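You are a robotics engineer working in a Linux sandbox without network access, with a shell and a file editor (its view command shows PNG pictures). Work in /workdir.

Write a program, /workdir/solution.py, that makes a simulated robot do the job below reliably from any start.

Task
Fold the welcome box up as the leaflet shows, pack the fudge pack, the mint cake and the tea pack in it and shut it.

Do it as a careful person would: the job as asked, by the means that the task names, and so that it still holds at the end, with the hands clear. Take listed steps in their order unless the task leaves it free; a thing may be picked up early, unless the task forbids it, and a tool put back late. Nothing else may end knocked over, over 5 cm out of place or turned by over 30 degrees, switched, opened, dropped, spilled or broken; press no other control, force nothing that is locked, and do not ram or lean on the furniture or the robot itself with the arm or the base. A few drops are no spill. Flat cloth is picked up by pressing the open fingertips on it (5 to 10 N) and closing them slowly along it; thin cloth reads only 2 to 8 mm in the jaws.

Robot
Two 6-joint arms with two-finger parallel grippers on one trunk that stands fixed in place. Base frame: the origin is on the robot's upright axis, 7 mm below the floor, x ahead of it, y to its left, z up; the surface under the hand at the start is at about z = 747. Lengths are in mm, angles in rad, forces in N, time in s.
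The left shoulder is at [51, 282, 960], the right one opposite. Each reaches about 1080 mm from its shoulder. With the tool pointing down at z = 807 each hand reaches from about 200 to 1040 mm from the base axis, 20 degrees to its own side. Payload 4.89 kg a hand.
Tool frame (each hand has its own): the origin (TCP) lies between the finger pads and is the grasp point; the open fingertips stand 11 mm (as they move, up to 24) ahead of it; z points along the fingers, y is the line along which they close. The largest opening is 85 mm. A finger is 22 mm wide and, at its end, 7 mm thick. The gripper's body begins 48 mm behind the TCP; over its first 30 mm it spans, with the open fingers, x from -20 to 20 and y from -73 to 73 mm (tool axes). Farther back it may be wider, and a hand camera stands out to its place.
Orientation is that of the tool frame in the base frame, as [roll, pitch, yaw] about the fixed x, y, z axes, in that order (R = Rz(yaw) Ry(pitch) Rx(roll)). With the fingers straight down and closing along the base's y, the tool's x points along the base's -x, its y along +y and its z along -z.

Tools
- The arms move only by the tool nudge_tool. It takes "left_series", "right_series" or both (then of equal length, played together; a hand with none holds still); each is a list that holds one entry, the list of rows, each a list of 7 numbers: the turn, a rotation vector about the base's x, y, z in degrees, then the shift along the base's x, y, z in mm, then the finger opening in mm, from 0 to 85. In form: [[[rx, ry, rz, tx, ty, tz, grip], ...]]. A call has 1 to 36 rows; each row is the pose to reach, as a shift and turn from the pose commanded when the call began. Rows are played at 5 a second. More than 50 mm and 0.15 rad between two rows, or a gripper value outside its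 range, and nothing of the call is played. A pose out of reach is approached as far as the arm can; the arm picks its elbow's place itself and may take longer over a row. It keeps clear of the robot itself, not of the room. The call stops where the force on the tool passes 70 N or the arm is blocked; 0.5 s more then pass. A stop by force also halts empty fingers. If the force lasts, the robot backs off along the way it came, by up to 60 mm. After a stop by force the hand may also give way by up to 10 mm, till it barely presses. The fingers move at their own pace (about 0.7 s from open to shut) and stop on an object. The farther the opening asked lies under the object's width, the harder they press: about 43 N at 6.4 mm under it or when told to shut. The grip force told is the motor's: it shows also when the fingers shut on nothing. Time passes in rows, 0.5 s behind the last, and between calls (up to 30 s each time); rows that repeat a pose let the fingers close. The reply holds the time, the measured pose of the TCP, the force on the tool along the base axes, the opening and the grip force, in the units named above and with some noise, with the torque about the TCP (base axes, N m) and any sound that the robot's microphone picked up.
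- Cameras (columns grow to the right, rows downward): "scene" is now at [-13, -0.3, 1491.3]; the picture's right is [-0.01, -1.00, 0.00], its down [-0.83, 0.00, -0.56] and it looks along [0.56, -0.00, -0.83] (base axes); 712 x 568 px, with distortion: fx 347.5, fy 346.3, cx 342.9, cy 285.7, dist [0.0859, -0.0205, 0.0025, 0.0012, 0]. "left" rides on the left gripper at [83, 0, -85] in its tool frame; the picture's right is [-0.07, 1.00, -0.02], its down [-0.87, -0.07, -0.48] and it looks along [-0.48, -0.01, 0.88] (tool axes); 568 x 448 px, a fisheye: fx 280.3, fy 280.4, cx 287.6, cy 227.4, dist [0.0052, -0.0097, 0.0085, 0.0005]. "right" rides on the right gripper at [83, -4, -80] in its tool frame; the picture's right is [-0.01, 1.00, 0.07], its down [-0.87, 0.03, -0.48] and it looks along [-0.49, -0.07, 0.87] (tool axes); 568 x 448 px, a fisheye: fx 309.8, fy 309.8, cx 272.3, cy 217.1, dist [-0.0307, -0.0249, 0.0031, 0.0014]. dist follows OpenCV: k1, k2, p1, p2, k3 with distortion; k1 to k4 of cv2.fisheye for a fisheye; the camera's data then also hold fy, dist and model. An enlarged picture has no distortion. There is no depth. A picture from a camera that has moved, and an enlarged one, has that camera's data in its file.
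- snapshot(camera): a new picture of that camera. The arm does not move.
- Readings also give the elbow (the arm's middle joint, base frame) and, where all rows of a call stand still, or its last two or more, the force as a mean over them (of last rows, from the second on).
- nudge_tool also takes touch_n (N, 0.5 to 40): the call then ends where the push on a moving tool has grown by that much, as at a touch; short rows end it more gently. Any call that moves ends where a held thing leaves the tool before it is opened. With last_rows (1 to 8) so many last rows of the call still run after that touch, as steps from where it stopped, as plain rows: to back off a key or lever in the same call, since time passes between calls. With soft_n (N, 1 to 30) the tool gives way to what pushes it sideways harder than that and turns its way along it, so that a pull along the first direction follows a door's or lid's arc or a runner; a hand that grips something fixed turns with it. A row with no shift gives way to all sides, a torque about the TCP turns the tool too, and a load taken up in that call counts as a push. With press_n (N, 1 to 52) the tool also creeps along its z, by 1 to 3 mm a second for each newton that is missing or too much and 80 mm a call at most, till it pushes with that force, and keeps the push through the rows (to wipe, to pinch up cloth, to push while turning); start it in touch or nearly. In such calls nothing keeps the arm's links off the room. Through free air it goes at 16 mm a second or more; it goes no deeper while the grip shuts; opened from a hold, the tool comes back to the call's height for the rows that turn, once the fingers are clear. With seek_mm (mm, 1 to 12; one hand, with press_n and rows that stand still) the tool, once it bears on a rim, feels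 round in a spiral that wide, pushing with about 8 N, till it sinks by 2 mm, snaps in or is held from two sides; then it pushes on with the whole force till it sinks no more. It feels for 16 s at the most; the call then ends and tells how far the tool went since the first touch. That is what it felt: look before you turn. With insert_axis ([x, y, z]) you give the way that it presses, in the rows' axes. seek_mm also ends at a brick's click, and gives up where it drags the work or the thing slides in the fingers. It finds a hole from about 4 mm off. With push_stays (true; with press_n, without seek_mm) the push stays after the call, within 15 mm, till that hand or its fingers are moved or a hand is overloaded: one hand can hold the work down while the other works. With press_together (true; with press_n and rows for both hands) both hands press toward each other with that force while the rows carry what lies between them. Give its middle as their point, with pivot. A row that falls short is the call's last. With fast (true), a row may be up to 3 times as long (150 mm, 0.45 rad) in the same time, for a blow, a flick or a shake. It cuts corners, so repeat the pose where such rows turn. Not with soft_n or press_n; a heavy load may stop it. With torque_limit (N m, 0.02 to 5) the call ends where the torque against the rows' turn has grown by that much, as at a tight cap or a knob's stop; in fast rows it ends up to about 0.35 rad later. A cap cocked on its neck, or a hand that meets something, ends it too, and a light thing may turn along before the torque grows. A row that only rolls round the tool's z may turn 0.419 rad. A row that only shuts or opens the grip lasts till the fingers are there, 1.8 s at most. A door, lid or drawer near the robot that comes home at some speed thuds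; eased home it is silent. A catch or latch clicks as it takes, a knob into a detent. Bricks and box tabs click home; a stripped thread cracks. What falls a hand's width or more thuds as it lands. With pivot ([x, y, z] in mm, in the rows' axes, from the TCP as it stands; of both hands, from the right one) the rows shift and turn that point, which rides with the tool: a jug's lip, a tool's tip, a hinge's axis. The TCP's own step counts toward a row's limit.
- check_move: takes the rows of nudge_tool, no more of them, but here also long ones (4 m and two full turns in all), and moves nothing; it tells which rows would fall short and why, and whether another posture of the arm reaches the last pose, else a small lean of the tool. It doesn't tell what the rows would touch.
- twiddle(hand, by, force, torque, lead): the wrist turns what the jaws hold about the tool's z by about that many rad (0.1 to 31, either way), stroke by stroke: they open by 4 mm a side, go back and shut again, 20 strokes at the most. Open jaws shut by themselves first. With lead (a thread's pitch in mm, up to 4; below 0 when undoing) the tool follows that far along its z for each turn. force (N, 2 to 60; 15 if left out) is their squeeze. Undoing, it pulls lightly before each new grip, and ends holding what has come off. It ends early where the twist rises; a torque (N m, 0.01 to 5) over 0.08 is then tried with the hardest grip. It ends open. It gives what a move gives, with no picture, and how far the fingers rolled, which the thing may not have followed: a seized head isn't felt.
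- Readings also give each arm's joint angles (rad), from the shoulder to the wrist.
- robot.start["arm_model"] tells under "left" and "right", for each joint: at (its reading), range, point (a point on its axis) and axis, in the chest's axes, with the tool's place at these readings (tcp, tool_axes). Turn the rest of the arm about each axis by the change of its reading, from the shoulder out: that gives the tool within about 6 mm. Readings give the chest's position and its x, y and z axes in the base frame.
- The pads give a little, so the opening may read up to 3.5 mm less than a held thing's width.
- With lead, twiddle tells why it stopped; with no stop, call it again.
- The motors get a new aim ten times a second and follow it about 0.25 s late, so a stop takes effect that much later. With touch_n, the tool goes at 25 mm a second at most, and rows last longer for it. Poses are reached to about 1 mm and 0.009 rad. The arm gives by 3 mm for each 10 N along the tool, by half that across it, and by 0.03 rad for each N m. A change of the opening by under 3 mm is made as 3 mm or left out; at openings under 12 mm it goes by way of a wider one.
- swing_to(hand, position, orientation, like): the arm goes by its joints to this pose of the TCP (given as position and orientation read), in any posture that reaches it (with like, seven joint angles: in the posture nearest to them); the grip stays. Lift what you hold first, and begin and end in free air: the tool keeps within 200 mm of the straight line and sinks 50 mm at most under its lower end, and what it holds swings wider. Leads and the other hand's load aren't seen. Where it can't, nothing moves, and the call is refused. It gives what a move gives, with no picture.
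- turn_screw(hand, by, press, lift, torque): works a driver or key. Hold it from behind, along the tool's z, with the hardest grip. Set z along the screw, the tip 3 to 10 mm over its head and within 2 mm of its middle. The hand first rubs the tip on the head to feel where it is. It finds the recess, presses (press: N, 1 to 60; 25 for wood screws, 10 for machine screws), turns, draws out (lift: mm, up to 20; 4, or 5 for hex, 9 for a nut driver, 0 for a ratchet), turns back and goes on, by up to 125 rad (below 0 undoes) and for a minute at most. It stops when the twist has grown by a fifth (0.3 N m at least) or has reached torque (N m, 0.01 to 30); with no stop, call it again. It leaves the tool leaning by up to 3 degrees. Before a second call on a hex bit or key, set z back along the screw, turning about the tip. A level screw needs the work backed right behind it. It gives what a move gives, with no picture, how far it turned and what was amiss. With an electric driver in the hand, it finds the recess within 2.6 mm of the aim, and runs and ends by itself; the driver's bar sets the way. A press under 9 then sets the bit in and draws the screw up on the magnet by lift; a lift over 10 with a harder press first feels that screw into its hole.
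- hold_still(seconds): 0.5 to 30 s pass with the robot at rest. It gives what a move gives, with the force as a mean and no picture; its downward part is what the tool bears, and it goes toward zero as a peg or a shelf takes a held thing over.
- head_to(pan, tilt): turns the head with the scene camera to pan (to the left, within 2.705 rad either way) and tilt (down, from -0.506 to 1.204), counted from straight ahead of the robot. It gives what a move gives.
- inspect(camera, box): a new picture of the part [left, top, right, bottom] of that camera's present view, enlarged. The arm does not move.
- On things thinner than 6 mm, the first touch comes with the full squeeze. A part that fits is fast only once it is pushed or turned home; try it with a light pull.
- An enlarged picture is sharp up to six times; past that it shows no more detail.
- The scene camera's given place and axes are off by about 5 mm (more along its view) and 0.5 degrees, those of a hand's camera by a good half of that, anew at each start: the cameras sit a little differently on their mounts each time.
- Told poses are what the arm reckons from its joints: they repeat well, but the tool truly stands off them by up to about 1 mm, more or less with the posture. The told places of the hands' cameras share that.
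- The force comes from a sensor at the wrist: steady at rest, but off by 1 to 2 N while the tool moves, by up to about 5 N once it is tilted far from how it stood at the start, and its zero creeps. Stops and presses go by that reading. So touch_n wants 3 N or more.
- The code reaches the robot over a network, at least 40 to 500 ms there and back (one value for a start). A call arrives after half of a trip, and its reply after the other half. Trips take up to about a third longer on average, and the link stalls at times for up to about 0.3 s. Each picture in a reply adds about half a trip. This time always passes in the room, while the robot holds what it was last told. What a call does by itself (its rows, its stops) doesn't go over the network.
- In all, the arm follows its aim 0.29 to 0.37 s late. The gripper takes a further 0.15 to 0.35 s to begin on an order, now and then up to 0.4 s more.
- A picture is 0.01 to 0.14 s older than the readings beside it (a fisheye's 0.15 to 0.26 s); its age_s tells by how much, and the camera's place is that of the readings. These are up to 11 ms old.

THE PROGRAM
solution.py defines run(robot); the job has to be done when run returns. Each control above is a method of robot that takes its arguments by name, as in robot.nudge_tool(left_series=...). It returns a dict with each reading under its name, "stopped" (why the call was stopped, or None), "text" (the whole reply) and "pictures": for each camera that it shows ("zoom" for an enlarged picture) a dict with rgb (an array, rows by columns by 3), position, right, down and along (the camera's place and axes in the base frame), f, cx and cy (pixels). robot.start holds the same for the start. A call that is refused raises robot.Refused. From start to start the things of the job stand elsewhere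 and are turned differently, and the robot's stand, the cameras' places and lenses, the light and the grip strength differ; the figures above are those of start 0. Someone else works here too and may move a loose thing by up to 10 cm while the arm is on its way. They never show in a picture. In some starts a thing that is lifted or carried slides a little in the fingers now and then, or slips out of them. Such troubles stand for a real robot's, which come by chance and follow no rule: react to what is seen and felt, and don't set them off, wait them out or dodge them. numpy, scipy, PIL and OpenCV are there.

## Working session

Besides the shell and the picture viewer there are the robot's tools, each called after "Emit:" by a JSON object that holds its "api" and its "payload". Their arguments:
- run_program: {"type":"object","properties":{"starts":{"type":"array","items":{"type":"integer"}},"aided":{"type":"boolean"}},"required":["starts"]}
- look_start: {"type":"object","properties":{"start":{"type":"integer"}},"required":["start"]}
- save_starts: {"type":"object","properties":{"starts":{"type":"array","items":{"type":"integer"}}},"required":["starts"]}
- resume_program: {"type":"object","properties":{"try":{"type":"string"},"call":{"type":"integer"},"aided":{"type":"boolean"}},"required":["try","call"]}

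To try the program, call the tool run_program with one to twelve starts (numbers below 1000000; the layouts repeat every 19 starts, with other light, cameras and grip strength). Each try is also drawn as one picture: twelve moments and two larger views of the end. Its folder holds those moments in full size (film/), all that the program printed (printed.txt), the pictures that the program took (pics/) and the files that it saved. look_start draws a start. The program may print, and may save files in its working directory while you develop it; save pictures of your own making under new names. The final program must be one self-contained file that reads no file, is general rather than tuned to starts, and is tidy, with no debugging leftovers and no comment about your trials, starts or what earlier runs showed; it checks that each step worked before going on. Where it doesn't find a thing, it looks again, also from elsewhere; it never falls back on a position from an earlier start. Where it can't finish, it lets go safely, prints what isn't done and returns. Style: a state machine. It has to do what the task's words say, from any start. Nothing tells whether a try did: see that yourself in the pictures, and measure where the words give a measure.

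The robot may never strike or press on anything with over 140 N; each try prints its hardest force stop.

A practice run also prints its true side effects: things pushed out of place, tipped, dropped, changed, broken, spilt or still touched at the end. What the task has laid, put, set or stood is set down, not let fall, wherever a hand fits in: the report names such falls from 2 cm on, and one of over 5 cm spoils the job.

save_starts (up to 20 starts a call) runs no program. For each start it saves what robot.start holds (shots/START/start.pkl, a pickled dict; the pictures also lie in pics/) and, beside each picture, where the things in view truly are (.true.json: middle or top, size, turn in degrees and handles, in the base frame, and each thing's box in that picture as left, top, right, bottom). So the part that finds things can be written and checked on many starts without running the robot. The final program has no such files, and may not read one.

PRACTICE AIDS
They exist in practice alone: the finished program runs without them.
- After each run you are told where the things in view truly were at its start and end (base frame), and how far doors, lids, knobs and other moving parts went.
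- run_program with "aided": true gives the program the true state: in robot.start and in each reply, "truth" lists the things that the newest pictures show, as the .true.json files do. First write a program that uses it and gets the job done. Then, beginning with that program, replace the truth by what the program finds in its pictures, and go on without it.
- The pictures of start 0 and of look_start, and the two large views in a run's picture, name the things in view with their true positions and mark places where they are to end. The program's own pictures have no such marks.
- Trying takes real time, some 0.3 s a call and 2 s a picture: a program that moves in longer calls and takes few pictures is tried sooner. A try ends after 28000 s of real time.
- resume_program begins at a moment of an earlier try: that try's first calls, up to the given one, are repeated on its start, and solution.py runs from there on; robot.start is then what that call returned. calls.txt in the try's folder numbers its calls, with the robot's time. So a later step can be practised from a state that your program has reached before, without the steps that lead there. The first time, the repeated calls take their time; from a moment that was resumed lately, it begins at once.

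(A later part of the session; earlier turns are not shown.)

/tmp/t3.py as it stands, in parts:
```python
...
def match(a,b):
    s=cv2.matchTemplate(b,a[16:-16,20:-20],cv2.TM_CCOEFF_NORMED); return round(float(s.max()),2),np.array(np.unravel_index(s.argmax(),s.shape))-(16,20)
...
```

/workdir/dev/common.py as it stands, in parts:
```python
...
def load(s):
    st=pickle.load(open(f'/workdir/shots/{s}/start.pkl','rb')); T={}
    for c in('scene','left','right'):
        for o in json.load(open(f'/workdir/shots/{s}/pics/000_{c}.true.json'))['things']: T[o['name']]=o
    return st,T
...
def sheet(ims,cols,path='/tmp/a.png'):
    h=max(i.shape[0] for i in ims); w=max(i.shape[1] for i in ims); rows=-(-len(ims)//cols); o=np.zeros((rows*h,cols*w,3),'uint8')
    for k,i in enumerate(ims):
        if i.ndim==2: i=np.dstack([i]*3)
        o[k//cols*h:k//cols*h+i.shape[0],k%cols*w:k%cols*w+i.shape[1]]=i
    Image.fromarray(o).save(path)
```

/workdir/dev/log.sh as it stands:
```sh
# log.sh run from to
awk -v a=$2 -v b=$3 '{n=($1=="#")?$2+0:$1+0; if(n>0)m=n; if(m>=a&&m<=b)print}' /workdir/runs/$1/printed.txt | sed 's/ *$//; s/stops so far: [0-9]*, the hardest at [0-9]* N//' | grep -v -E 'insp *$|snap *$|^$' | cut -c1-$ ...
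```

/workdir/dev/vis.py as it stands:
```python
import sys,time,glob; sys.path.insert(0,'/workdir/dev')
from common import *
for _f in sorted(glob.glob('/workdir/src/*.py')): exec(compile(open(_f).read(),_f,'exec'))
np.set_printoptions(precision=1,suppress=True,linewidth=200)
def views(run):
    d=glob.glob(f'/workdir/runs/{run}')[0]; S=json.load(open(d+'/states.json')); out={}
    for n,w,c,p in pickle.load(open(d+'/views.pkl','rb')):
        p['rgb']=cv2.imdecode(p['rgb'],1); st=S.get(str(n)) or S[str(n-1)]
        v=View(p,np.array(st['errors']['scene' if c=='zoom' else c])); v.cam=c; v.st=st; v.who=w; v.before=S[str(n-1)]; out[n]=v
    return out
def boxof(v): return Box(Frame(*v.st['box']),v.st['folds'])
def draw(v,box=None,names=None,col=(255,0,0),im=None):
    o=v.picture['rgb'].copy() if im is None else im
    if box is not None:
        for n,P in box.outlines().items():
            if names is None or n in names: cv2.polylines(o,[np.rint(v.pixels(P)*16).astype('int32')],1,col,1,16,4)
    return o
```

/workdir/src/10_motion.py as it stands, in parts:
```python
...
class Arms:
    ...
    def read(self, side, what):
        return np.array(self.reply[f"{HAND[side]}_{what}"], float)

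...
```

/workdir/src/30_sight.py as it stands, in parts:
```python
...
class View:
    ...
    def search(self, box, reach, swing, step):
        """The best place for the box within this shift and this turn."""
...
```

```bash
cd /workdir && sh dev/log.sh 068_start14 128 215 170; grep -n -A8 "^def sheet" dev/common.py
```

```text
128 322s bear_down l(-31,-5,5.5) F(1,-4,16)
129 327s fold_ears r(64,-44,22.0) F(1,2,-0) RFe=163
130 329s fold_ears hold
131 331s fold_ears r(186,-11,40.7) F(1,0,-0) RFe=91
132 336s fold_ears r(64,44,22.4) F(1,-1,-0) RBe=157
133 339s fold_ears hold
134 341s fold_ears r(184,9,39.9) F(0,0,-0) RBe=88
135 347s withdraw l(-444,-442,299.9) F(-0,0,-1) r(315,-191,300.3) F(0,1,-0)
# 136 fold_ears 0.3s err(0.3,0.7,1.1) 0.1 a0.93 B79/76 lid-8/-3 flap5/-1
#    F 74/76
#    LFe 92/91
#    RFe 92/91
# 136 square_walls 0.3s err(0.4,0.7,1.1) 0.1 a0.97 B79/76 lid-8/-3 flap3/-1
#    F 74/76
137 352s approach l(-30,-5,90.3) F(1,-1,-0) r(225,20,110.0) F(-0,1,0)
138 356s approach l(-30,-5,16.4) F(1,-1,0) r(225,20,59.7) F(0,1,0)
140 358s bear_down l(-30,-5,6.0) F(1,0,2)
141 359s bear_down l(-30,-5,5.5) F(0,-4,15)
142 364s square_front_wall r(71,-110,44.9) F(0,1,0)
143 366s square_front_wall r(71,-75,45.6) F(-0,-1,-0) F=91
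144 369s square_front_wall r(226,20,60.0) F(0,-0,-0) F=85
145 373s square_back_wall r(30,102,45.0) F(0,-0,-1) B=79
146 374s square_back_wall r(30,72,45.2) F(0,0,-0) B=92
147 377s square_back_wall r(216,100,45.5) F(0,-1,0) B=87
148 382s withdraw l(-445,-441,300.0) F(0,1,-0) r(316,-192,300.1) F(0,0,-0)
# 149 square_walls 0.2s err(0.6,0.5,1.1) 0.1 a0.96 B90/87 lid-7/-3
#    F 84/85
150 388s approach l(-30,-5,89.7) F(1,-0,0) r(225,20,110.0) F(0,0,0)
151 392s approach l(-30,-5,15.8) F(1,-0,1) r(225,20,60.2) F(-0,0,0)
153 394s bear_down l(-30,-5,6.1) F(1,1,1)
154 395s bear_down l(-30,-5,5.5) F(1,-4,15)
155 399s square_front_wall r(70,-110,44.7) F(1,1,0)
156 401s square_front_wall r(71,-75,45.3) F(-0,-1,0) F=91
157 405s square_front_wall r(226,20,59.9) F(-1,0,-0) F=85
158 410s withdraw l(-445,-440,299.7) F(0,1,-0) r(315,-192,299.5) F(0,1,0)
# 159 square_walls 0.2s err(0.4,1.3,1.1) 0.1 a0.97 B90/87 lid-7/-3
#    F 84/85
160 415s approach l(-30,-5,90.0) F(1,-1,1) r(225,20,110.2) F(-0,-0,0)
161 419s approach l(-30,-5,15.8) F(1,-1,-0) r(226,20,60.3) F(0,0,1)
163 421s bear_down l(-30,-5,6.0) F(1,1,1)
164 422s bear_down l(-30,-5,5.4) F(1,-4,14)
165 425s square_front_wall r(69,-110,45.3) F(-1,0,-0)
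166 427s square_front_wall r(70,-75,45.1) F(-0,-1,1) F=91
167 431s square_front_wall r(225,20,60.2) F(-0,0,0) F=85
168 436s withdraw l(-445,-440,299.0) F(-0,1,-1) r(315,-193,299.8) F(-0,1,-1)
# 169 square_walls 0.2s err(0.3,1.1,1.1) 0.1 a0.97 B90/87 lid-7/-3
#    F 84/85
# 169 roll_sides 0.2s err(0.3,1.1,1.1) 0.1 a0.97 B90/87 lid-7/-3
170 442s approach l(-31,-5,90.1) F(1,-0,-0) r(251,-0,110.1) F(-0,1,-0)
171 447s approach l(-30,-5,15.7) F(0,-0,1) r(251,-1,30.3) F(0,0,0)
173 449s bear_down l(-30,-5,6.0) F(1,-0,2)
174 450s bear_down l(-30,-5,5.4) F(-0,-7,22)
175 452s pry_side_wall r(250,-1,10.7) F(-0,1,0)
176 453s land r(250,-0,0.1) F(0,0,0)
177 454s land l(-30,-5,5.4) F(1,-8,25)
178 456s pry_side_wall r(243,-1,0.1) F(13,-0,2) w@703,-159,734,-18,t0
179 461s pry_side_wall r(212,-0,53.0) F(3,1,1) Rinner=46 Rrim=14
180 464s pry_side_wall hold
181 465s pry_side_wall r(250,-1,24.7) F(-0,0,-0) Rinner=23 Rrim=1
182 467s lift_side_wall r(238,-1,1.9) F(2,0,0)
183 473s lift_side_wall r(111,-1,109.5) F(1,0,1) Rinner=43 Router=69 Rrim=11
184 475s lift_side_wall r(233,-1,38.8) F(-0,0,0) Rinner=23 Router=31 Rrim=1
185 480s crease_rim r(117,-0,58.6) F(1,1,-0) RBe=89 Router=87
186 485s crease_rim r(96,0,66.2) F(-0,-2,19) RBe=108 RFe=99 Rinner=19 Router=91 Rrim=82
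187 489s crease_rim hold
188 492s crease_rim r(216,-0,69.4) F(-0,-0,-0) RBe=88 Rinner=23 Router=51 Rrim=47
189 499s roll_side_wall r(82,1,63.6) F(13,1,-1) g86.8/2 RFe=91 Router=73 Rrim=43
190 501s roll_side_wall r(82,1,46.5) F(13,2,-2) g68.4/22 Rinner=46 Router=60 Rrim=58 w@706,-153,734,-18,t0
191 504s roll_side_wall r(77,1,34.5) F(-5,2,-0) g57.2/25 F=87 RFe=104 Rinner=113 Router=80 Rrim=3 w@705,-156,734,-18,t0
Trouble with rolling the side walls over: the inner wall is caught
192 506s let_go r(79,0,32.5) F(0,0,-0) F=85 RFe=91 Rinner=60 Router=70 Rrim=22
193 511s withdraw l(-445,-441,298.5) F(-0,-0,0) r(315,-193,298.5) F(0,0,-0) Router=51 w@709,-144,734,-18,t0
# 196 roll_sides 1.2s err(-6.8,0.4,1.1) 0.4 a0.78 B80/86 lid4/-3 flap2/-1 Router55/51 Rinner40/60
197 519s approach l(-30,-4,88.8) F(1,-0,-0) r(252,0,109.6) F(0,0,-1) B=86
198 523s approach l(-30,-4,15.0) F(1,-0,1) r(252,0,29.5) F(0,1,-0)
200 525s bear_down l(-30,-4,5.9) F(1,0,2)
201 526s bear_down l(-30,-4,5.3) F(1,-7,22)
202 531s crease_rim r(117,-0,58.5) F(1,-0,0) Router=83
203 536s crease_rim r(99,0,66.0) F(5,-4,22) RFe=88 Rinner=41 Router=70 Rrim=70
204 541s crease_rim hold Rinner=38 Rrim=74
205 543s crease_rim r(217,-0,69.3) F(-0,0,-0) RFe=86 Rinner=59 Router=48 Rrim=37
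206 550s roll_side_wall r(77,0,64.6) F(2,-0,0) Router=79
207 551s roll_side_wall r(77,1,48.7) F(1,1,-1) RFe=88 Rinner=63 Rrim=40
208 554s roll_side_wall r(79,1,33.8) F(-1,1,2) Rinner=96 Router=84 Rrim=36
209 556s roll_side_wall r(88,-0,13.9) F(-1,0,1) RBe=89 Rinner=101 Router=89 Rrim=61
210 558s roll_side_wall r(94,0,9.4) F(-2,1,-0) Rinner=109 Rrim=67
211 560s roll_side_wall r(97,-0,9.8) F(-11,1,0) g9.2/29 Rinner=112 w@708,-147,734,-18,t0
212 563s roll_side_wall r(100,0,11.1) F(-1,-0,0) Rinner=106
213 564s roll_side_wall r(100,0,84.4) F(-0,1,-1) RBe=88 Rinner=66 Router=53 Rrim=37
214 566s seat_rim r(99,-0,79.6) F(-0,0,1) Rinner=69 Router=46 Rrim=39
215 567s bear_down r(99,-0,67.1) F(-0,0,2) Rinner=77 Rrim=44
24:def sheet(ims,cols,path='/tmp/a.png'):
25-    h=max(i.shape[0] for i in ims); w=max(i.shape[1] for i in ims); rows=-(-len(ims)//cols); o=np.zeros((rows*h,cols*w,3),'uint8')
26-    for k,i in enumerate(ims):
27-        if i.ndim==2: i=np.dstack([i]*3)
28-        o[k//cols*h:k//cols*h+i.shape[0],k%cols*w:k%cols*w+i.shape[1]]=i
29-    Image.fromarray(o).save(path)
```

```bash
cd /workdir && cat src/50_folding.py
```

```text
WING_SLANT, WING_CHORD, SIDE_CHORD = 20.3, 172.0, 123.5


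class Folding:
    """The hands' moves on a box that stands at a known place."""

    def __init__(self, arms, box, confirm_place):
        self.arms, self.box, self.confirm_place = arms, box, confirm_place

    def place(self, side):
        return self.box.from_base(self.arms.measured(side)[:3])

    def over(self, side, pose, height):
        """A path that rises, crosses at this height and sinks to the pose."""
        level = self.box.origin[2] + height
        up, across = self.arms.aim[side].copy(), pose.copy()
        up[2], across[2] = max(up[2], level), max(pose[2], level)
        return [up, across, pose]

    def travel(self, goals, height):
        self.arms.move_both({side: self.over(side, pose, height) for side, pose in goals.items()})

    def approach(self, paths):
        """Brings the hands close, gently over the last leg, and sees that the box is still in its place."""
        self.arms.move_both({side: path[:-1] for side, path in paths.items()})
        if self.arms.move_both({side: path[-1:] for side, path in paths.items()}, touch_n=7):
            raise StepFailed("a hand met something on its way")
        self.confirm_place()

    def reach_for(self, goals, height=90.0):
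        self.approach({side: self.over(side, pose, height) for side, pose in goals.items()})

    def withdraw(self, height=95.0):
        """Lifts both hands and takes them out of the head camera's view."""
        paths = {}
        for side in HAND:
            u, v, w = self.box.from_base(self.arms.aim[side][:3])
            up = self.arms.shifted(side, (0, 0, max(height - w, 0)))
            out = up + vec(*self.box.axes @ vec(side * 225 - u, max(-60 - v, 0), 0), 0, 0, 0, 0) * (side * u < 225)
            paths[side] = [up, out, rest_pose(side, self.box.origin[2])]
        self.arms.move_both(paths)

    def slide(self, track, span, twist):
        """Presses two fingertips on the flat card and takes it through the frames of the track."""
        def fingers(frame, side, height):
            return Frame(*frame.origin, frame.heading + twist).pose(side * span, 0, height, lean=side * 20, spin=side * 60)

        arms, way = self.arms, track[-1].origin - self.box.origin
        lag = np.clip(track[-1].heading - self.box.heading, -220 / span, 220 / span)
        beyond = Frame(*track[-1].origin + 2 * way / max(np.linalg.norm(way), 2), track[-1].heading + lag)
        self.reach_for({side: fingers(self.box, side, 20) for side in HAND}, 60)
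        for side in HAND:
            if not arms.shift(side, (0, 0, -25), touch_n=4):
                raise StepFailed("no card under the hand")
        height = {side: arms.aim[side][2] - self.box.origin[2] - 18 * MM_PER_N for side in HAND}
        arms.move_both({side: [fingers(frame, side, height[side]) for frame in [self.box, self.box, *track, beyond]] for side in HAND}, speed=60)
        arms.move_both({side: [fingers(beyond, side, 25)] for side in HAND}, speed=80)
        self.box = Frame(*beyond.origin, 0)
        self.withdraw()

    def bear_down(self, side, newtons):
        """Lowers a hovering hand onto what is under it and leans on that."""
        if not self.arms.shift(side, (0, 0, -25), touch_n=4):
            raise StepFailed("nothing to hold down under the hand")
        self.arms.shift(side, (0, 0, -newtons * MM_PER_N), speed=40)

    def land(self, side):
        """Sets hovering fingertips on the table; returns their height."""
        depth = self.box.from_base(self.arms.aim[side][:3])[2] + 3
        if self.arms.shift(side, (0, 0, -depth), touch_n=4):
            return self.place(side)[2] - 1.0
        return 0.3

    def on_floor(self, side, height=16.0):
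        return self.box.pose(side * 30, -5, height, lean=side * 15, pitch=6, spin=side * 90)

    def on_side_wall(self, side):
        return self.box.pose(side * 140, -5, 20, lean=side * 35, spin=side * 90)

    def hold_for_front_wall(self):
        self.reach_for({LEFT: self.box.pose(0, 45, 20, lean=-40, spin=-90), RIGHT: self.box.pose(0, -143, 10, gap=30)})

    def pry_front_wall(self):
        arms, pose = self.arms, self.box.pose
        ground = self.land(RIGHT)
        self.bear_down(LEFT, 36)

        def edge(angle, bite):
            return pose(0, -HALF_V - PAD_HALF_WIDTH - (WALL - bite) * cos(angle) - MID * sin(angle),
                        ground + (WALL - bite) * sin(angle) + MID * (1 - cos(angle)), gap=30)

        hold = arms.aim[LEFT]
        brace = arms.shifted(LEFT, self.box.axes @ vec(0, -7, 0))
        arms.move_both({RIGHT: [edge(0, 0), edge(0, 8), edge(0, 8)], LEFT: [hold, brace]}, speed=25)
        arms.move(RIGHT, *[edge(a, np.interp(a, [20, 50], [8.5, 4])) for a in steps(2.5, 50, 2.5)])
        arms.move_both({RIGHT: [edge(50, 0), edge(45, -10), pose(0, -143, 40)], LEFT: [hold]}, speed=60)

    def stand_front_wall(self):
        arms, pose = self.arms, self.box.pose
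        path = [pose(24, -142, 4)]
        for angle in steps(20, 155, 8):
            reach = WALL if angle < 90 else 48
            height = max(4, WALL * sin(angle) - 15) if angle < 90 else MID + 48 * sin(angle) - MID * cos(angle)
            path.append(pose(24, -HALF_V - PAD_HALF_WIDTH - reach * cos(angle) - MID * sin(angle), height))
        arms.move(RIGHT, *path)
        arms.wait(9)
        arms.move(RIGHT, *path[-2:5:-2], pose(24, -125, 50))

    def pry_lid(self, side=RIGHT):
        arms, pose = self.arms, self.box.pose
        slant, radius = WING_SLANT, 112.0
        normal = vec(side * sin(slant), cos(slant), 0)

        def edge(angle, bite, ground):
            spot = vec(side * 111, HALF_V + WALL + radius * cos(angle) + MID * sin(angle), ground + radius * sin(angle))
            inward = vec(normal[0], normal[1] * cos(angle), normal[1] * sin(angle))
            return pose(*(spot + normal * PAD_HALF_WIDTH - inward * bite), spin=-side * slant)

        self.reach_for({-side: pose(side * 30, 25, 20, lean=-side * 30, spin=-side * 90), side: edge(0, -6, 10)})
        ground = self.land(side)
        self.bear_down(-side, 28)
        arms.move(side, edge(0, -6, ground), edge(0, 4, ground), speed=25)
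        arms.move(side, *[edge(a, 4, ground) for a in steps(1, 36, 2)])
        arms.wait(2)
        arms.move(side, edge(24, 3, ground), edge(14, 0, ground), edge(12, -8, ground), speed=80)

    def wing_edge(self, side, angle, overlap, clear=0.0):
        """The finger behind the far edge of a wing while the lid stands at this angle."""
        v = HALF_V + WING_CHORD * cos(angle) + MID * sin(angle) + PAD_HALF_WIDTH * cos(WING_SLANT) + clear
        return self.box.pose(side * 115, v, WING_CHORD * sin(angle) - overlap, spin=-side * WING_SLANT * max(cos(angle), 0),
                             lean=side * np.interp(angle, [15, 50], [0, 20]))

    def lift_back_wall(self, side=RIGHT):
        arms = self.arms
        arms.move(side, self.wing_edge(side, 7, 19, 9), self.wing_edge(side, 7, 19), speed=40)
        arms.move(side, *[self.wing_edge(side, a, np.interp(a, [20, 75], [19, 12])) for a in steps(8, 75, 2.5)])
        arms.wait(2)
        arms.move(side, *[self.wing_edge(side, a, 15) for a in (62, 50, 38)], self.wing_edge(side, 24, 22))

    def stand_back_wall(self, side=RIGHT):
        arms, pose = self.arms, self.box.pose
        self.travel({-side: self.on_side_wall(-side)}, 25)
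        self.bear_down(-side, 28)

        def on_wall(angle, reach=48.0, u=10.0, pitch=-22.0, spin=90.0):
            return pose(side * u, HALF_V + PAD_HALF_WIDTH + reach * cos(angle) + MID * sin(angle),
                        MID + reach * sin(angle) - MID * cos(angle) + 1, pitch=pitch, spin=side * spin)

        def before_flap(angle, clear=0.0):
            return pose(-side * 40, 12 + (LID + FLAP) * cos(angle) - PAD_HALF_WIDTH - clear,
                        36 + (LID + FLAP) * sin(angle) - np.interp(angle, [115, 160], [16, 26]), lean=-side * 10, spin=-side * 90)

        arms.move(side, *[self.wing_edge(side, a, np.interp(a, [40, 90], [22, 16])) for a in steps(26, 112, 6)],
                  on_wall(118, 150, 90, -10, 20), on_wall(122, 110, 50, -12, 45), on_wall(126, 50, 10, -15, 90),
                  *[on_wall(a) for a in steps(134, 162, 8)])
        arms.wait(2)
        round_wing = [pose(-side * 205, -5, 45, lean=-side * 14, spin=-side * 90), pose(-side * 205, -195, 80, lean=-side * 10, spin=-side * 90)]
        arms.move(-side, *round_wing, before_flap(162, 20), *[before_flap(a) for a in steps(162, 122, 3.5)])
        arms.wait(2)
        arms.move(-side, before_flap(126, 30), before_flap(130, 90), *round_wing[::-1], self.on_side_wall(-side))
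        arms.shift(-side, (0, 0, -20), speed=40)
        arms.move(side, *[on_wall(a, pitch=np.interp(a, [100, 140], [-36, -22])) for a in steps(145, 105, 8)],
                  self.behind_box(side, 30, 100), self.behind_box(side, 215, 100))
        self.withdraw(60)

    def behind_box(self, side, u, v):
        upright = self.box.pose(side * u, v, 45, lean=side * 30, spin=side * 90)
        return self.box.swung(upright, (side * u, v, 45), (-38, 0, 0))

    def hold_floor(self, holder, other_pose, newtons):
        """One hand comes in from its side and leans on the floor; the other waits."""
        gate = self.box.pose(holder * 225, -10, 110, lean=holder * 15, pitch=6, spin=holder * 90)
        self.approach({holder: [gate, self.on_floor(holder, 90), self.on_floor(holder)], -holder: self.over(-holder, other_pose, 110)[1:]})
        self.bear_down(holder, newtons)

    def fold_ears(self, side, ends):
        arms, pose = self.arms, self.box.pose
        self.hold_floor(-side, pose(side * 200, 0, 50, lean=side * 55), 22)
        for end in ends:
            def finger(u, v, w=22.0):
                return pose(side * u, end * v, w, lean=side * 55, pitch=max(0, 8 * end))

            def sweep(angle):
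                return finger(EAR_U + 42 * cos(angle) + MID * sin(angle) + 5,
                              HALF_V + 1 - 42 * sin(angle) + MID * cos(angle) + PAD_HALF_WIDTH * np.clip(2 * cos(angle), -1, 1))

            arms.move(side, finger(185, 0, 40), finger(182, 112, 40), finger(152, 112, 36), finger(143, 112), *[sweep(a) for a in steps(-12, 168, 12)])
            arms.wait(1.5)
            arms.move(side, *[sweep(a) for a in steps(140, 80, 20)], finger(150, 10, 36), finger(185, 10, 40))
        self.withdraw()

    def square_front_wall(self, side=RIGHT):
        arms, pose = self.arms, self.box.pose
        arms.move(side, pose(side * 130, -110, 80), pose(side * 70, -110, 45))
        arms.move(side, *[pose(side * 70, -(HALF_V + MID + PAD_HALF_WIDTH - 2), 45)] * 2, speed=50)
        arms.move(side, pose(side * 70, -110, 45), pose(side * 130, -110, 80), pose(side * 225, 20, 60, spin=side * 90))

    def square_back_wall(self, side=RIGHT):
        arms = self.arms
        arms.move(side, self.behind_box(side, 215, 102), self.behind_box(side, 30, 102))
        arms.move(side, *[self.behind_box(side, 30, 72.5)] * 2, speed=50)
        arms.move(side, self.behind_box(side, 30, 100), self.behind_box(side, 215, 100))

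    def pry_side_wall(self, side):
        arms, pose = self.arms, self.box.pose
        radius = 64.5

        def edge(angle, bite, ground):
            u = HALF_U + SIDE_LENGTH - radius + PAD_HALF_WIDTH + (radius - bite) * cos(angle) + MID * sin(angle)
            return pose(side * u, 0, ground + (radius - bite) * sin(angle) + MID * (1 - cos(angle)), spin=side * 90)

        arms.move(side, edge(0, -6, 10))
        ground = self.land(side)
        arms.move(side, edge(0, -6, ground), edge(0, 5.5, ground), speed=25)
        arms.move(side, *[edge(a, np.interp(a, [35, 60], [5.5, 4]), ground) for a in steps(2, 60, 3)])
        arms.wait(1.5)
        arms.move(side, edge(45, 2, ground), edge(30, -1, ground), edge(20, -10, ground), speed=80)

    def lift_side_wall(self, side):
        arms, pose = self.arms, self.box.pose

        def edge(angle, clear=0.0):
            u = HALF_U + SIDE_CHORD * cos(angle) + MID + PAD_HALF_WIDTH + clear
            return pose(side * u, 0, max(2, SIDE_CHORD * sin(angle) - np.interp(angle, [25, 70], [24, 14])), spin=side * 90)

        arms.move(side, edge(0, 8), edge(12, 2), speed=50)
        arms.move(side, *[edge(a) for a in steps(15, 92, 3)])
        arms.move(side, edge(75), edge(55), edge(40), edge(30, 10))

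    def crease_rim(self, side):
        def corner(u, w, lean=0.0):
            return self.box.pose(side * (u + PAD_HALF_WIDTH * cos(lean)), 0, w - PAD_HALF_WIDTH * sin(lean),
                                 lean=side * lean, spin=side * 90)

        def behind_wall(angle):
            return corner(HALF_U + 57 * cos(angle) + MID * sin(angle), MID + 57 * sin(angle), np.interp(angle, [55, 90], [32, 0]))

        arms = self.arms
        arms.move(side, corner(225, 30, 32), corner(190, 30, 32), *[behind_wall(a) for a in steps(30, 89, 5)])
        arms.move(side, corner(105.5, 76), corner(97, 76), corner(90, 74), corner(86, 69), corner(85, 65), corner(87, 57), speed=15)
        arms.wait(4)
        arms.move(side, corner(100, 78), corner(120, 70), corner(160, 55), corner(205, 70))

    def astride(self, side, u, w, lean, gap):
        """Jaws across a side wall, with the outer fingertip at u, w."""
        return self.box.pose(side * (u - gap / 2 * cos(lean)), 0, w + gap / 2 * sin(lean), lean=side * lean, gap=gap)

    def roll_side_wall(self, side):
        """One finger stands the outer wall up while the other takes the inner wall down."""
        arms, grip_height = self.arms, 30.0

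        def behind_wall(angle):
            return self.astride(side, HALF_U + grip_height * cos(angle) + MID * sin(angle), grip_height * sin(angle),
                                np.interp(angle, [72, 96], [48, 55]), 85)

        def pinching(angle):
            outer = HALF_U + MID - np.interp(angle, [185, 215], [3, 0])
            reach = np.interp(angle, [175, 205, 245], [44, 50, 56])
            across = outer - (96 + reach * cos(angle) + MID * sin(angle))
            height = RIM + np.interp(angle, [180, 230, 255, 270], [3, 0, 0, 2]) + reach * sin(angle) - MID * cos(angle)
            rise = max(height - grip_height, 0)
            return self.astride(side, outer, height - rise, np.degrees(np.arctan2(rise, across)), np.hypot(across, rise))

        arms.move(side, self.astride(side, 235, 70, 20, 40), self.astride(side, 190, 55, 48, 85), *[behind_wall(a) for a in steps(30, 96, 6)])
        arms.move(side, *[pinching(a) for a in (150, 160, 170, 180)], speed=30)
        for angles in (steps(185, 215, 5), steps(220, 245, 5)):
            arms.move(side, *[pinching(a) for a in angles])
            if arms.read(side, "finger_gap") > arms.aim[side][6] + 5:
                raise StepFailed("the inner wall is caught")
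        arms.move(side, *[pinching(a) for a in steps(248, 260, 3)])
        pinched, eased = self.astride(side, 103, 10.5, 0, 6), self.astride(side, 101, 17.5, 0, 0)
        arms.move(side, *[pinching(a) for a in steps(263, 270, 3)], pinched, pinched)
        for _ in range(3):
            if arms.read(side, "finger_gap") > 11.5:
                arms.move(side, *[eased] * 4, *[pinched] * 3)
        arms.move(side, *[self.astride(side, 115, 12, 0, 30)] * 4)
        arms.move(side, self.astride(side, 115, 85, 0, 30))

    def seat_rim(self, side):
        above = self.box.pose(side * 99, 0, 80)
        self.arms.move(side, above, above)
        self.bear_down(side, 22)
        self.arms.wait(3)
        height = self.place(side)[2]
        self.arms.move(side, above)
        return height

    def on_rim(self, side):
        return self.box.pose(side * 104, -10, 82, lean=side * 25, spin=side * 90)

    def beside_box(self, side):
        return self.box.pose(side * 225, -20, 130, lean=side * 25, spin=side * 90)

    def push_pack(self, side, start, end):
        """A finger slides a pack to this side's wall while the other hand steadies the box."""
        def finger(u, w):
            return self.box.pose(u, 2, w, pitch=12)

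        arms = self.arms
        self.approach({side: [finger(side * 225, 130), finger(start, 100), finger(start, 60)],
                       -side: [self.beside_box(-side), *self.over(-side, self.on_rim(-side), 100)[1:]]})
        self.bear_down(-side, 14)
        if arms.move(side, finger(start, 10), touch_n=4):
            raise StepFailed("no room for a finger beside the pack")
        arms.move(side, finger(end, 10), touch_n=7)
        arms.move(side, finger(self.place(side)[0] - side * 10, 14), finger(0, 95))
        self.withdraw()

    def on_flap(self, side, fold, gap=0.0, rise=0.0):
        start = self.box.pose(side * 10, HALF_V + 3, RIM + LID + 20 + rise, spin=side * 90, gap=gap)
        return self.box.swung(start, (0, HALF_V + 3, RIM + LID), (fold, 0, 0))

    def on_wing(self, side, fold, lid, gap=0.0, back=0.0):
        start = self.box.pose(side * (WING_U + 45 + back * sin(13)), HALF_V, RIM + 83 + back * cos(13), lean=side * 13, spin=side * 90, gap=gap)
        folded = self.box.swung(start, (side * WING_U, HALF_V, 0), (0, 0, -side * fold))
        return self.box.swung(folded, (0, HALF_V, RIM), (lid, 0, 0))

    def check_pinch(self, *sides):
        if not all(1.5 < self.arms.read(side, "finger_gap") < 6 for side in sides):
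            raise StepFailed("the jaws have not got the card")

    def crease_flap(self, side=RIGHT):
        arms = self.arms
        self.approach({-side: [self.beside_box(-side), *self.over(-side, self.on_rim(-side), 100)[1:]]})
        self.bear_down(-side, 25)
        self.travel({side: self.on_flap(side, 0, 36)}, 275)
        arms.move(side, *[self.on_flap(side, 0)] * 6)
        self.check_pinch(side)
        arms.move(side, *[self.on_flap(side, a) for a in steps(6, 84, 6)])
        arms.wait(7)
        self.check_pinch(side)
        arms.move(side, *[self.on_flap(side, a) for a in steps(78, 48, 6)])
        arms.move(side, *[self.on_flap(side, 48, 24)] * 4, self.on_flap(side, 48, 24, 55))
        arms.move_both({side: [self.box.pose(side * 170, -20, 260, lean=side * 15, spin=side * 90)],
                        -side: [self.box.pose(-side * 170, -20, 260, lean=-side * 15, spin=-side * 90)]})

    def fold_wings(self, side, wings, lid):
        """Both hands fold the wings and lower the lid; the hand of this side then keeps it down."""
        arms, pose = self.arms, self.box.pose

        def paths(states):
            return {hand: [self.on_wing(hand, np.interp(share, [0, 1], [wings[hand], 96]), *rest) for share, *rest in states] for hand in HAND}

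        self.approach(paths([(0, lid, 36, 110), (0, lid, 36, 35), (0, lid, 36)]))
        arms.move_both(paths([(0, lid)] * 6))
        self.check_pinch(*HAND)
        arms.move_both(paths([(share, lid) for share in steps(0.06, 1, 0.065)]))
        arms.wait(1)
        arms.move_both(paths([(1, angle) for angle in steps(lid + 4, 52, 4)]))
        arms.wait(3)
        self.check_pinch(*HAND)
        let_go = [(92, 52, 16)] * 4 + [(92, 52, 16, 33)]
        arms.move(side, *[self.on_wing(side, *state) for state in let_go], pose(side * 170, -60, 120, pitch=45))
        self.hold_lid(side)
        arms.move(-side, *[self.on_wing(-side, *state) for state in let_go], pose(-side * 165, -70, 110, pitch=50))

    def hold_lid(self, side):
        beside = self.box.pose(side * 160, 75, 125, lean=side * 15, pitch=-30, spin=side * 90, gap=70)
        self.arms.move(side, beside, self.on_lid(side, 52, 30), self.on_lid(side, 52, 8), self.on_lid(side, 52))

    def on_lid(self, side, angle, clear=0.0):
        """Jaws astride the lid's hinge: one finger on the lid, one behind the back wall."""
        rear = vec(HALF_V + MID + 0.5, 42)
        front = vec(HALF_V - 55 * sin(angle) + MID * cos(angle), RIM + 55 * cos(angle) + MID * sin(angle))
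        pitch = np.degrees(np.arctan2(front[1] - rear[1], rear[0] - front[0]))
        middle = (front + rear) / 2 + (clear + PAD_HALF_WIDTH * sin(28)) * vec(sin(pitch), cos(pitch))
        tips = vec(side * 15, *middle)
        leaning = self.box.pose(*tips, lean=side * 28, spin=side * 90, gap=np.linalg.norm(front - rear))
        return self.box.swung(leaning, tips, (-pitch, 0, 0))

    def before_flap(self, side, lid, fold, reach=42.0):
        droop = fold + lid - 90
        v = HALF_V - LID * sin(lid) - reach * cos(droop) - MID * sin(droop)
        w = RIM + LID * cos(lid) - reach * sin(droop) + MID * cos(droop)
        return self.box.pose(-side * 15, v - PAD_HALF_WIDTH * cos(15), w - PAD_HALF_WIDTH * sin(15), pitch=15)

    def tuck_flap(self, side=LEFT):
        arms, pose = self.arms, self.box.pose
        arms.move(-side, *[self.on_lid(-side, a) for a in (55, 57)])
        arms.move(side, pose(side * 150, -95, 175, pitch=20))
        arms.move(side, self.before_flap(side, 57, 10) + vec(0, 0, 20, 0, 0, 0, 0), *[self.before_flap(side, 57, a) for a in steps(20, 70, 6)])
        arms.move(side, *[self.before_flap(side, 57, a) for a in steps(75, 110, 6)])
        angles = steps(59, 69, 2)
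        arms.move_both({side: [self.before_flap(side, a, 110, np.interp(a, [57, 69], [42, 32])) for a in angles],
                        -side: [self.on_lid(-side, a) for a in angles]})
        arms.move(side, pose(-side * 15, -100, 85, pitch=15), pose(side * 160, -110, 120))
        arms.move(-side, *[self.on_lid(-side, a) for a in steps(71, 90, 2)])
        arms.wait(8)
        arms.move(-side, self.on_lid(-side, 90, 15))
        self.withdraw(130)

    def press_lid(self, side=RIGHT):
        arms, pose = self.arms, self.box.pose
        self.travel({side: pose(0, -48, 95)}, 130)
        arms.move(side, pose(0, -48, 63.5), touch_n=12)
        arms.wait(6)
        arms.move(side, pose(0, -48, 95), speed=60)
        self.withdraw()
```

```bash
cd /workdir && for r in 064_start14 068_start14 063_start6 068_start13; do echo == $r; grep -E "stand_front_wall|hold_for|pry_front|# .* raise_front" runs/$r/printed.txt | cut -c1-150; done; echo; for d in runs/06[348]_start*; do echo -n "${d##*/} "; grep -B1 -A1 -m1 "roll_side_wall r\|roll_side_wall l" $d/printed.txt | sed 's/^[0-9]* [0-9]*s [a-z_]* //' | tr '\n' '|' | cut -c19-200; done
```

```text
== 064_start14
# 76 raise_front 0.2s err(0.0,1.2,1.1) 0.0 a1.00
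83 180s pry_front_wall l(-1,43,9.8) F(4,11,20) r(-0,-136,0.5) F(0,-18,7) 
84 185s pry_front_wall r(0,-117,45.0) F(1,-9,2) F=44
85 188s pry_front_wall l(-1,44,9.7) F(0,-10,25) r(-1,-143,39.9) F(-0,0,1) F=18 w@695,-161,734,-18,t0
86 192s stand_front_wall r(23,-33,28.9) F(1,-6,13) F=141 LFe=-12 RFe=-12 w@699,-162,734,-18,t0
87 202s stand_front_wall hold F=144 LFe=-20 RFe=-20
88 204s stand_front_wall r(24,-124,50.1) F(-0,1,-0) F=85 LFe=-8 RFe=-8
# 90 raise_front 0.2s err(0.2,1.0,1.1) -0.1 a0.99
== 068_start14
# 70 raise_front 0.2s err(0.9,0.4,1.1) 0.5 a1.00
77 160s pry_front_wall l(-0,44,9.7) F(5,10,19) r(0,-137,0.2) F(1,-19,6) 
78 164s pry_front_wall r(1,-114,44.7) F(-0,1,-0) F=14
79 167s pry_front_wall l(-1,45,9.6) F(-0,-9,25) r(0,-142,40.3) F(-0,0,1) w@695,-160,734,-18,t0
80 172s stand_front_wall r(24,-32,28.6) F(1,-5,13) F=140 LFe=-9 RFe=-9 w@702,-162,734,-18,t0
81 182s stand_front_wall hold F=142 LFe=-15 RFe=-15
82 184s stand_front_wall r(24,-125,49.6) F(-1,1,0) F=84 LFe=-1 RFe=-1
# 84 raise_front 0.2s err(0.5,1.3,1.1) -0.1 a1.00
== 063_start6
# 56 raise_front 0.2s err(-0.1,-0.4,0.8) 0.3 a1.00
63 126s pry_front_wall l(-1,45,9.7) F(1,13,26) r(-0,-138,0.6) F(2,-21,6) 
64 131s pry_front_wall r(0,-119,46.4) F(2,-12,6) F=47
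65 134s pry_front_wall l(-1,46,9.7) F(-3,-8,31) r(0,-143,39.5) F(0,1,-1) F=19
66 138s stand_front_wall r(23,-35,29.2) F(3,-11,16) F=145 LFe=-21 RFe=-21
67 148s stand_front_wall hold F=150 LFe=-40 RFe=-40
68 150s stand_front_wall r(23,-125,49.0) F(1,1,-0) F=89 LFe=-19 RFe=-19
# 70 raise_front 0.2s err(0.3,-0.3,0.8) -0.2 a0.99
== 068_start13
# 46 raise_front 0.2s err(0.6,0.1,0.1) -0.1 a1.00
53 120s pry_front_wall l(-0,46,10.1) F(2,16,27) r(0,-138,0.2) F(1,-22,6) 
54 125s pry_front_wall r(0,-119,46.0) F(2,-12,6) F=47
55 127s pry_front_wall l(-0,46,9.8) F(2,-4,33) r(0,-143,40.5) F(-0,0,-0) F=19
56 132s stand_front_wall r(24,-36,29.6) F(4,-11,15) F=145 LFe=-21 RFe=-21
57 142s stand_front_wall hold F=149 LFe=-38 RFe=-38
58 145s stand_front_wall r(24,-124,49.5) F(0,-0,0) F=88 LFe=-18 RFe=-18
# 60 raise_front 0.2s err(0.1,0.4,0.1) -0.2 a0.97

063_start1 1,0,-0) Router=46 Rrim=54|r(78,-0,64.6) F(5,0,3) RFe=90 Router=90|r(77,0,48.9) F(4,1,1) Rinner=30 Rrim=60|
063_start10 0,0) Router=47 Rrim=52|r(78,0,65.1) F(2,-0,-2) RBe=90 Router=90|r(77,0,49.1) F(2,2,-3) Rinner=28 Rrim=61|
063_start12 1,1) Router=47 Rrim=52|r(78,0,64.6) F(1,2,-0) g85.1/2 Router=90|r(77,0,49.2) F(0,1,1) Rinner=28 Rrim=62 stopped in row 4 (right hand): the held thing left the tool; the commanded pos
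063_start14 063_start17 1,-0,-0) RFe=89 Router=46 Rrim=53|r(78,-1,65.0) F(2,1,1) Router=90|r(77,-1,50.0) F(1,1,1) Rrim=60|
063_start3 ,-1,-0) Router=49 Rrim=52|r(78,-0,65.5) F(6,-2,2) Router=89|r(77,-1,49.2) F(5,-1,-1) Rinner=28 Rrim=62|
063_start6 ,-0,-1) Router=46 Rrim=52|r(79,0,64.9) F(3,-2,-1) Router=87|r(77,0,49.0) F(1,-2,1) Rinner=28 Rrim=63|
063_start8 ,-1,0) Router=45 Rrim=52|r(77,-0,64.7) F(4,2,3) RBe=90 Router=90|r(77,-0,49.0) F(4,-1,1) Rinner=28 Rrim=62|
064_start0 0,1,-0) Router=49 Rrim=52|r(78,-0,64.9) F(3,1,5) RBe=90 Router=90|r(76,0,49.7) F(3,1,2) Rinner=27 Rrim=62|
064_start14 0,-1) Router=50 Rrim=51|r(78,1,65.4) F(4,-0,1) RBe=89 Router=88|r(77,0,48.5) F(1,1,0) Rinner=27 Rrim=64|
064_start2 ,-1,-0) RFe=89 Router=46 Rrim=53|r(78,-0,65.2) F(4,-2,2) Router=90|r(77,-0,49.8) F(3,-2,0) RBe=90 Rinner=28 Rrim=61|
064_start4 1,0,0) RFe=90 Router=47 Rrim=53|r(78,-0,65.5) F(1,-1,-0) Router=89|r(77,-1,48.5) F(5,1,-3) g61.5/3 Rinner=28 Rrim=63|
064_start5 ,1,-1) Router=47 Rrim=53|r(78,-1,64.8) F(4,3,1) Router=89|r(77,-0,49.6) F(3,2,2) Rinner=29 Rrim=61 stopped in row 4 (right hand): the held thing left the tool; the commanded pose is 
064_start7 ,0,0) Router=49 Rrim=53|r(78,-0,65.4) F(3,1,2) Router=87|r(77,-0,48.8) F(1,-1,1) Rinner=29 Rrim=64|
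068_start11 ,0,-1) Router=49 Rrim=53|r(78,-0,65.0) F(5,-2,1) Router=90|r(77,-1,49.2) F(4,-1,1) RBe=91 Rinner=28 Rrim=62|
068_start13 0,-1,0) Router=49 Rrim=53|r(78,-0,64.9) F(2,-3,1) Router=89|r(77,0,49.1) F(3,-1,-1) Rinner=28 Router=90 Rrim=62|
068_start14 0,-0,-0) RBe=88 Rinner=23 Router=51 Rrim=47|r(82,1,63.6) F(13,1,-1) g86.8/2 RFe=91 Router=73 Rrim=43|r(82,1,46.5) F(13,2,-2) g68.4/22 Rinner=46 Router=60 Rrim=58 w@706,-153,734,-18,t
068_start15 1,0,0) Router=46 Rrim=52|r(78,-0,65.5) F(3,-3,-2) Router=90|r(77,-1,49.5) F(3,-2,-3) g64.4/2 RBe=91 Rinner=28 Rrim=61|
068_start16 1,0,0) Router=46 Rrim=52|r(78,0,64.2) F(2,-2,2) RFe=90 Router=88|r(78,0,48.6) F(1,-0,2) Rinner=29 Rrim=63|
068_start18 ,0,-0) Router=47 Rrim=52|r(78,-0,65.0) F(3,1,-1) Router=88|r(77,-0,50.0) F(1,1,0) Rinner=27 Rrim=62|
068_start7 1,0,0) Router=49 Rrim=53|r(78,-1,64.9) F(3,-1,-0) Router=88|r(77,-1,49.7) F(2,1,0) Rinner=28 Rrim=64|
068_start9 0,0,0) Router=48 Rrim=52|r(78,-0,65.1) F(4,1,2) Router=90|r(77,-0,48.9) F(3,1,2) Rinner=28 Rrim=61|
```

```bash
cd /workdir && cat > dev/walls.py <<'E'
import json,glob,re,sys
for d in sorted(glob.glob('/workdir/runs/'+sys.argv[1])):
    S=json.load(open(d+'/states.json')); L={}
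    for l in open(d+'/printed.txt'):
        m=re.match(r'(\d+) \d+s (\w+)(.*)',l)
        if m: L.setdefault(m[2],[]).append((m[1],m[3]))
    def A(f,i,*k):
        try: return '/'.join('%.0f'%S[L[f][i][0]]['A'].get(x,0) for x in k)
        except: return '-'
    def Fz(f,i):
        try: return re.search(r'F\((.*?)\)',L[f][i][1])[1]
        except: return '-'
    print(d.split('/')[-1].replace('start','').ljust(7),'pry',A('pry_front_wall',-2,'F'),'hold',Fz('pry_front_wall',-1).split(',')[-1],'F',A('stand_front_wall',-2,'F'),A('stand_front_wall',-1,'F'),'lid',A('pry_lid',-2,'lid'),'B',A('lift_back_wall',-2,'B'),A('stand_back_wall',-1,'B','lid'),'ears',A('fold_ears',-1,'F','B'),'sq',len(L.get('square_front_wall',[]))//3,len(L.get('square_back_wall',[]))//3,A('pry_side_wall',0,'F','B'),'in',A('pry_side_wall',3,'Rinner'),A('pry_side_wall',-2,'Linner'),'out',A('lift_side_wall',1,'Router'),A('lift_side_wall',-2,'Louter'),'iron',A('crease_rim',2,'Rrim','RFe','RBe'),Fz('crease_rim',1).split(',')[-1],A('crease_rim',-2,'Lrim'),Fz('crease_rim',-3).split(',')[-1])
E
python3 dev/walls.py '06[348]_start*'
```

```text
063_1   pry 46 hold 37 F 149 88 lid 32 B 51 148/-1 ears 80/76 sq 1 1 89/88 in 54 51 out 63 66 iron 94/92/90 21 92 20
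063_10  pry 47 hold 35 F 149 88 lid 29 B 55 148/-4 ears 80/75 sq 1 1 89/87 in 52 53 out 66 66 iron 92/91/89 19 94 22
063_12  pry 47 hold 35 F 150 89 lid 32 B 52 148/-2 ears 78/77 sq 1 1 90/87 in 52 52 out 66 66 iron 92/91/90 20 93 19
063_14  pry 46 hold 25 F 149 89 lid - B - - ears - sq 0 0 - in - - out - - iron - - - -
063_17  pry 46 hold 39 F 148 88 lid 32 B 51 148/-2 ears 78/76 sq 1 1 88/88 in 53 52 out 64 65 iron 93/91/89 20 93 20
063_3   pry 47 hold 34 F 148 88 lid 30 B 54 148/-2 ears 78/78 sq 1 1 88/87 in 51 52 out 66 67 iron 92/90/90 18 93 21
063_6   pry 47 hold 31 F 150 89 lid 29 B 53 147/-2 ears 80/74 sq 1 1 89/86 in 50 53 out 64 65 iron 91/90/90 18 92 18
063_8   pry 14 hold 30 F 148 87 lid 30 B 55 147/-2 ears 79/75 sq 1 1 88/87 in 51 52 out 65 65 iron 92/90/90 20 92 18
064_0   pry 46 hold 33 F 147 87 lid 31 B 54 148/-2 ears 79/76 sq 1 1 88/87 in 50 53 out 66 65 iron 92/90/89 21 92 19
064_14  pry 44 hold 25 F 144 85 lid 30 B 53 147/-2 ears 76/76 sq 3 1 86/87 in 47 50 out 68 68 iron 90/91/91 18 91 18
064_2   pry 47 hold 35 F 147 87 lid 32 B 51 148/-1 ears 78/77 sq 1 1 88/87 in 52 52 out 64 65 iron 93/91/89 20 94 23
064_4   pry 45 hold 32 F 147 87 lid 33 B 52 148/-2 ears 79/77 sq 1 1 87/87 in 51 52 out 66 65 iron 93/92/89 20 93 20
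064_5   pry 46 hold 27 F 149 88 lid 33 B 51 149/-2 ears 80/77 sq 1 1 89/88 in 51 51 out 66 65 iron 93/93/90 20 92 18
064_7   pry 46 hold 27 F 145 86 lid 31 B 52 148/-2 ears 76/74 sq 1 1 87/87 in 51 46 out 64 69 iron 92/90/90 21 92 18
068_11  pry 47 hold 28 F 148 88 lid 31 B 51 148/-2 ears 79/77 sq 1 1 88/88 in 52 52 out 66 65 iron 93/90/90 21 93 21
068_13  pry 47 hold 33 F 149 88 lid 32 B 50 147/-1 ears 80/76 sq 1 1 89/87 in 51 48 out 65 70 iron 92/92/90 20 93 21
068_14  pry 14 hold 25 F 142 84 lid 28 B 55 148/-3 ears 76/76 sq 3 1 85/87 in 46 -0 out 69 0 iron 84/97/107 19 0 18
068_15  pry 47 hold 30 F 149 88 lid 3 B 50 147/-0 ears 78/74 sq 1 1 89/87 in 52 51 out 66 66 iron 92/90/89 19 94 22
068_16  pry 45 hold 31 F 148 87 lid 32 B 53 148/-1 ears 79/77 sq 1 1 88/87 in 52 54 out 64 67 iron 92/91/90 20 92 19
068_18  pry 47 hold 28 F 149 88 lid 30 B 53 147/-1 ears 78/74 sq 1 1 89/87 in 49 48 out 65 69 iron 91/90/90 20 92 19
068_7   pry 47 hold 29 F 147 87 lid 30 B 53 148/-2 ears 78/75 sq 1 1 88/87 in 49 53 out 66 65 iron 92/91/90 21 93 19
068_9   pry 46 hold 28 F 147 87 lid 31 B 54 147/-2 ears 78/76 sq 1 1 88/87 in 51 52 out 65 66 iron 91/91/90 18 93 20
```

```bash
cd /workdir && python3 - <<'E'
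exec(open('/workdir/dev/vis.py').read())
B=views('068_start18'); C=views('068_start15'); D=views('068_start9')
sheet([B[281].picture['rgb'][60:508,70:638],B[289].picture['rgb'],D[209].picture['rgb'],C[29].picture['rgb'],C[31].picture['rgb'],C[33].picture['rgb']],3)
E
sh dev/log.sh 068_start15 22 42 170;  sh dev/log.sh 068_start9 204 219 170
```

```text
24 50s line_up r(230,115,95.1) F(0,-0,-0)
#    seen t 71x56 off 1.4 [-0.1 -1.9 13.5]
26 52s line_up r(283,100,38.2) F(-0,-2,-0) t@701,-229,746,74,t0
#    print inf [ 56.1 -77.3   1. ] 0
28 54s line_up r(231,114,94.7) F(-0,0,0)
#    seen t 55x47 off 97.6 [-12.7  -3.   13.5]
30 57s line_up r(343,83,95.8) F(-0,0,0)
#    seen t 51x58 off 23.8 [10.9 -2.2 13.5]
32 59s line_up r(368,76,94.6) F(-1,1,0)
Trouble with moving the packs out of the way: the tea pack is not where it should be
34 64s withdraw l(-252,-157,300.4) F(1,0,-0) r(547,-144,299.7) F(-0,-0,0)
38 68s line_up r(317,150,94.7) F(-0,0,0)
#    seen t 71x56 off 2.2 [ 0.9 -2.2 13.5]
40 70s line_up r(371,134,38.0) F(-0,-1,-0)
#    print 0.0 [ 0.9 -2.2  1. ] 0
42 72s take r(371,134,12.4) F(0,-1,-0)
# 204 roll_sides 0.4s err(0.1,-0.4,-0.0) -0.1 a0.98 B93/88 lid-7/-2 Rinner92/95
# 204 fill_box 0.3s err(0.3,1.0,-0.0) 0.0 a0.98 B90/88 lid-4/-2 Rinner92/95
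208 524s line_up r(283,98,93.4) F(1,0,0) B=89
Trouble with packing the fudge pack, the mint cake and the tea pack: the fudge pack is not where it should be
210 527s withdraw l(-358,-220,299.1) F(0,-0,0) r(436,-137,298.2) F(-0,0,-0)
# 211 fill_box 0.3s err(-0.0,1.2,-0.0) -0.1 a0.97 lid-4/-2 Rinner92/95
215 532s line_up l(-304,118,94.6) F(0,0,0)
#    seen f 93x45 off 8.0 [-0.1  0.2 11.5]
217 534s line_up l(-343,76,32.1) F(1,1,1)
#    print 0.0 [-0.1  0.2  0.5] 0
219 536s take l(-343,76,5.9) F(1,0,0)
```

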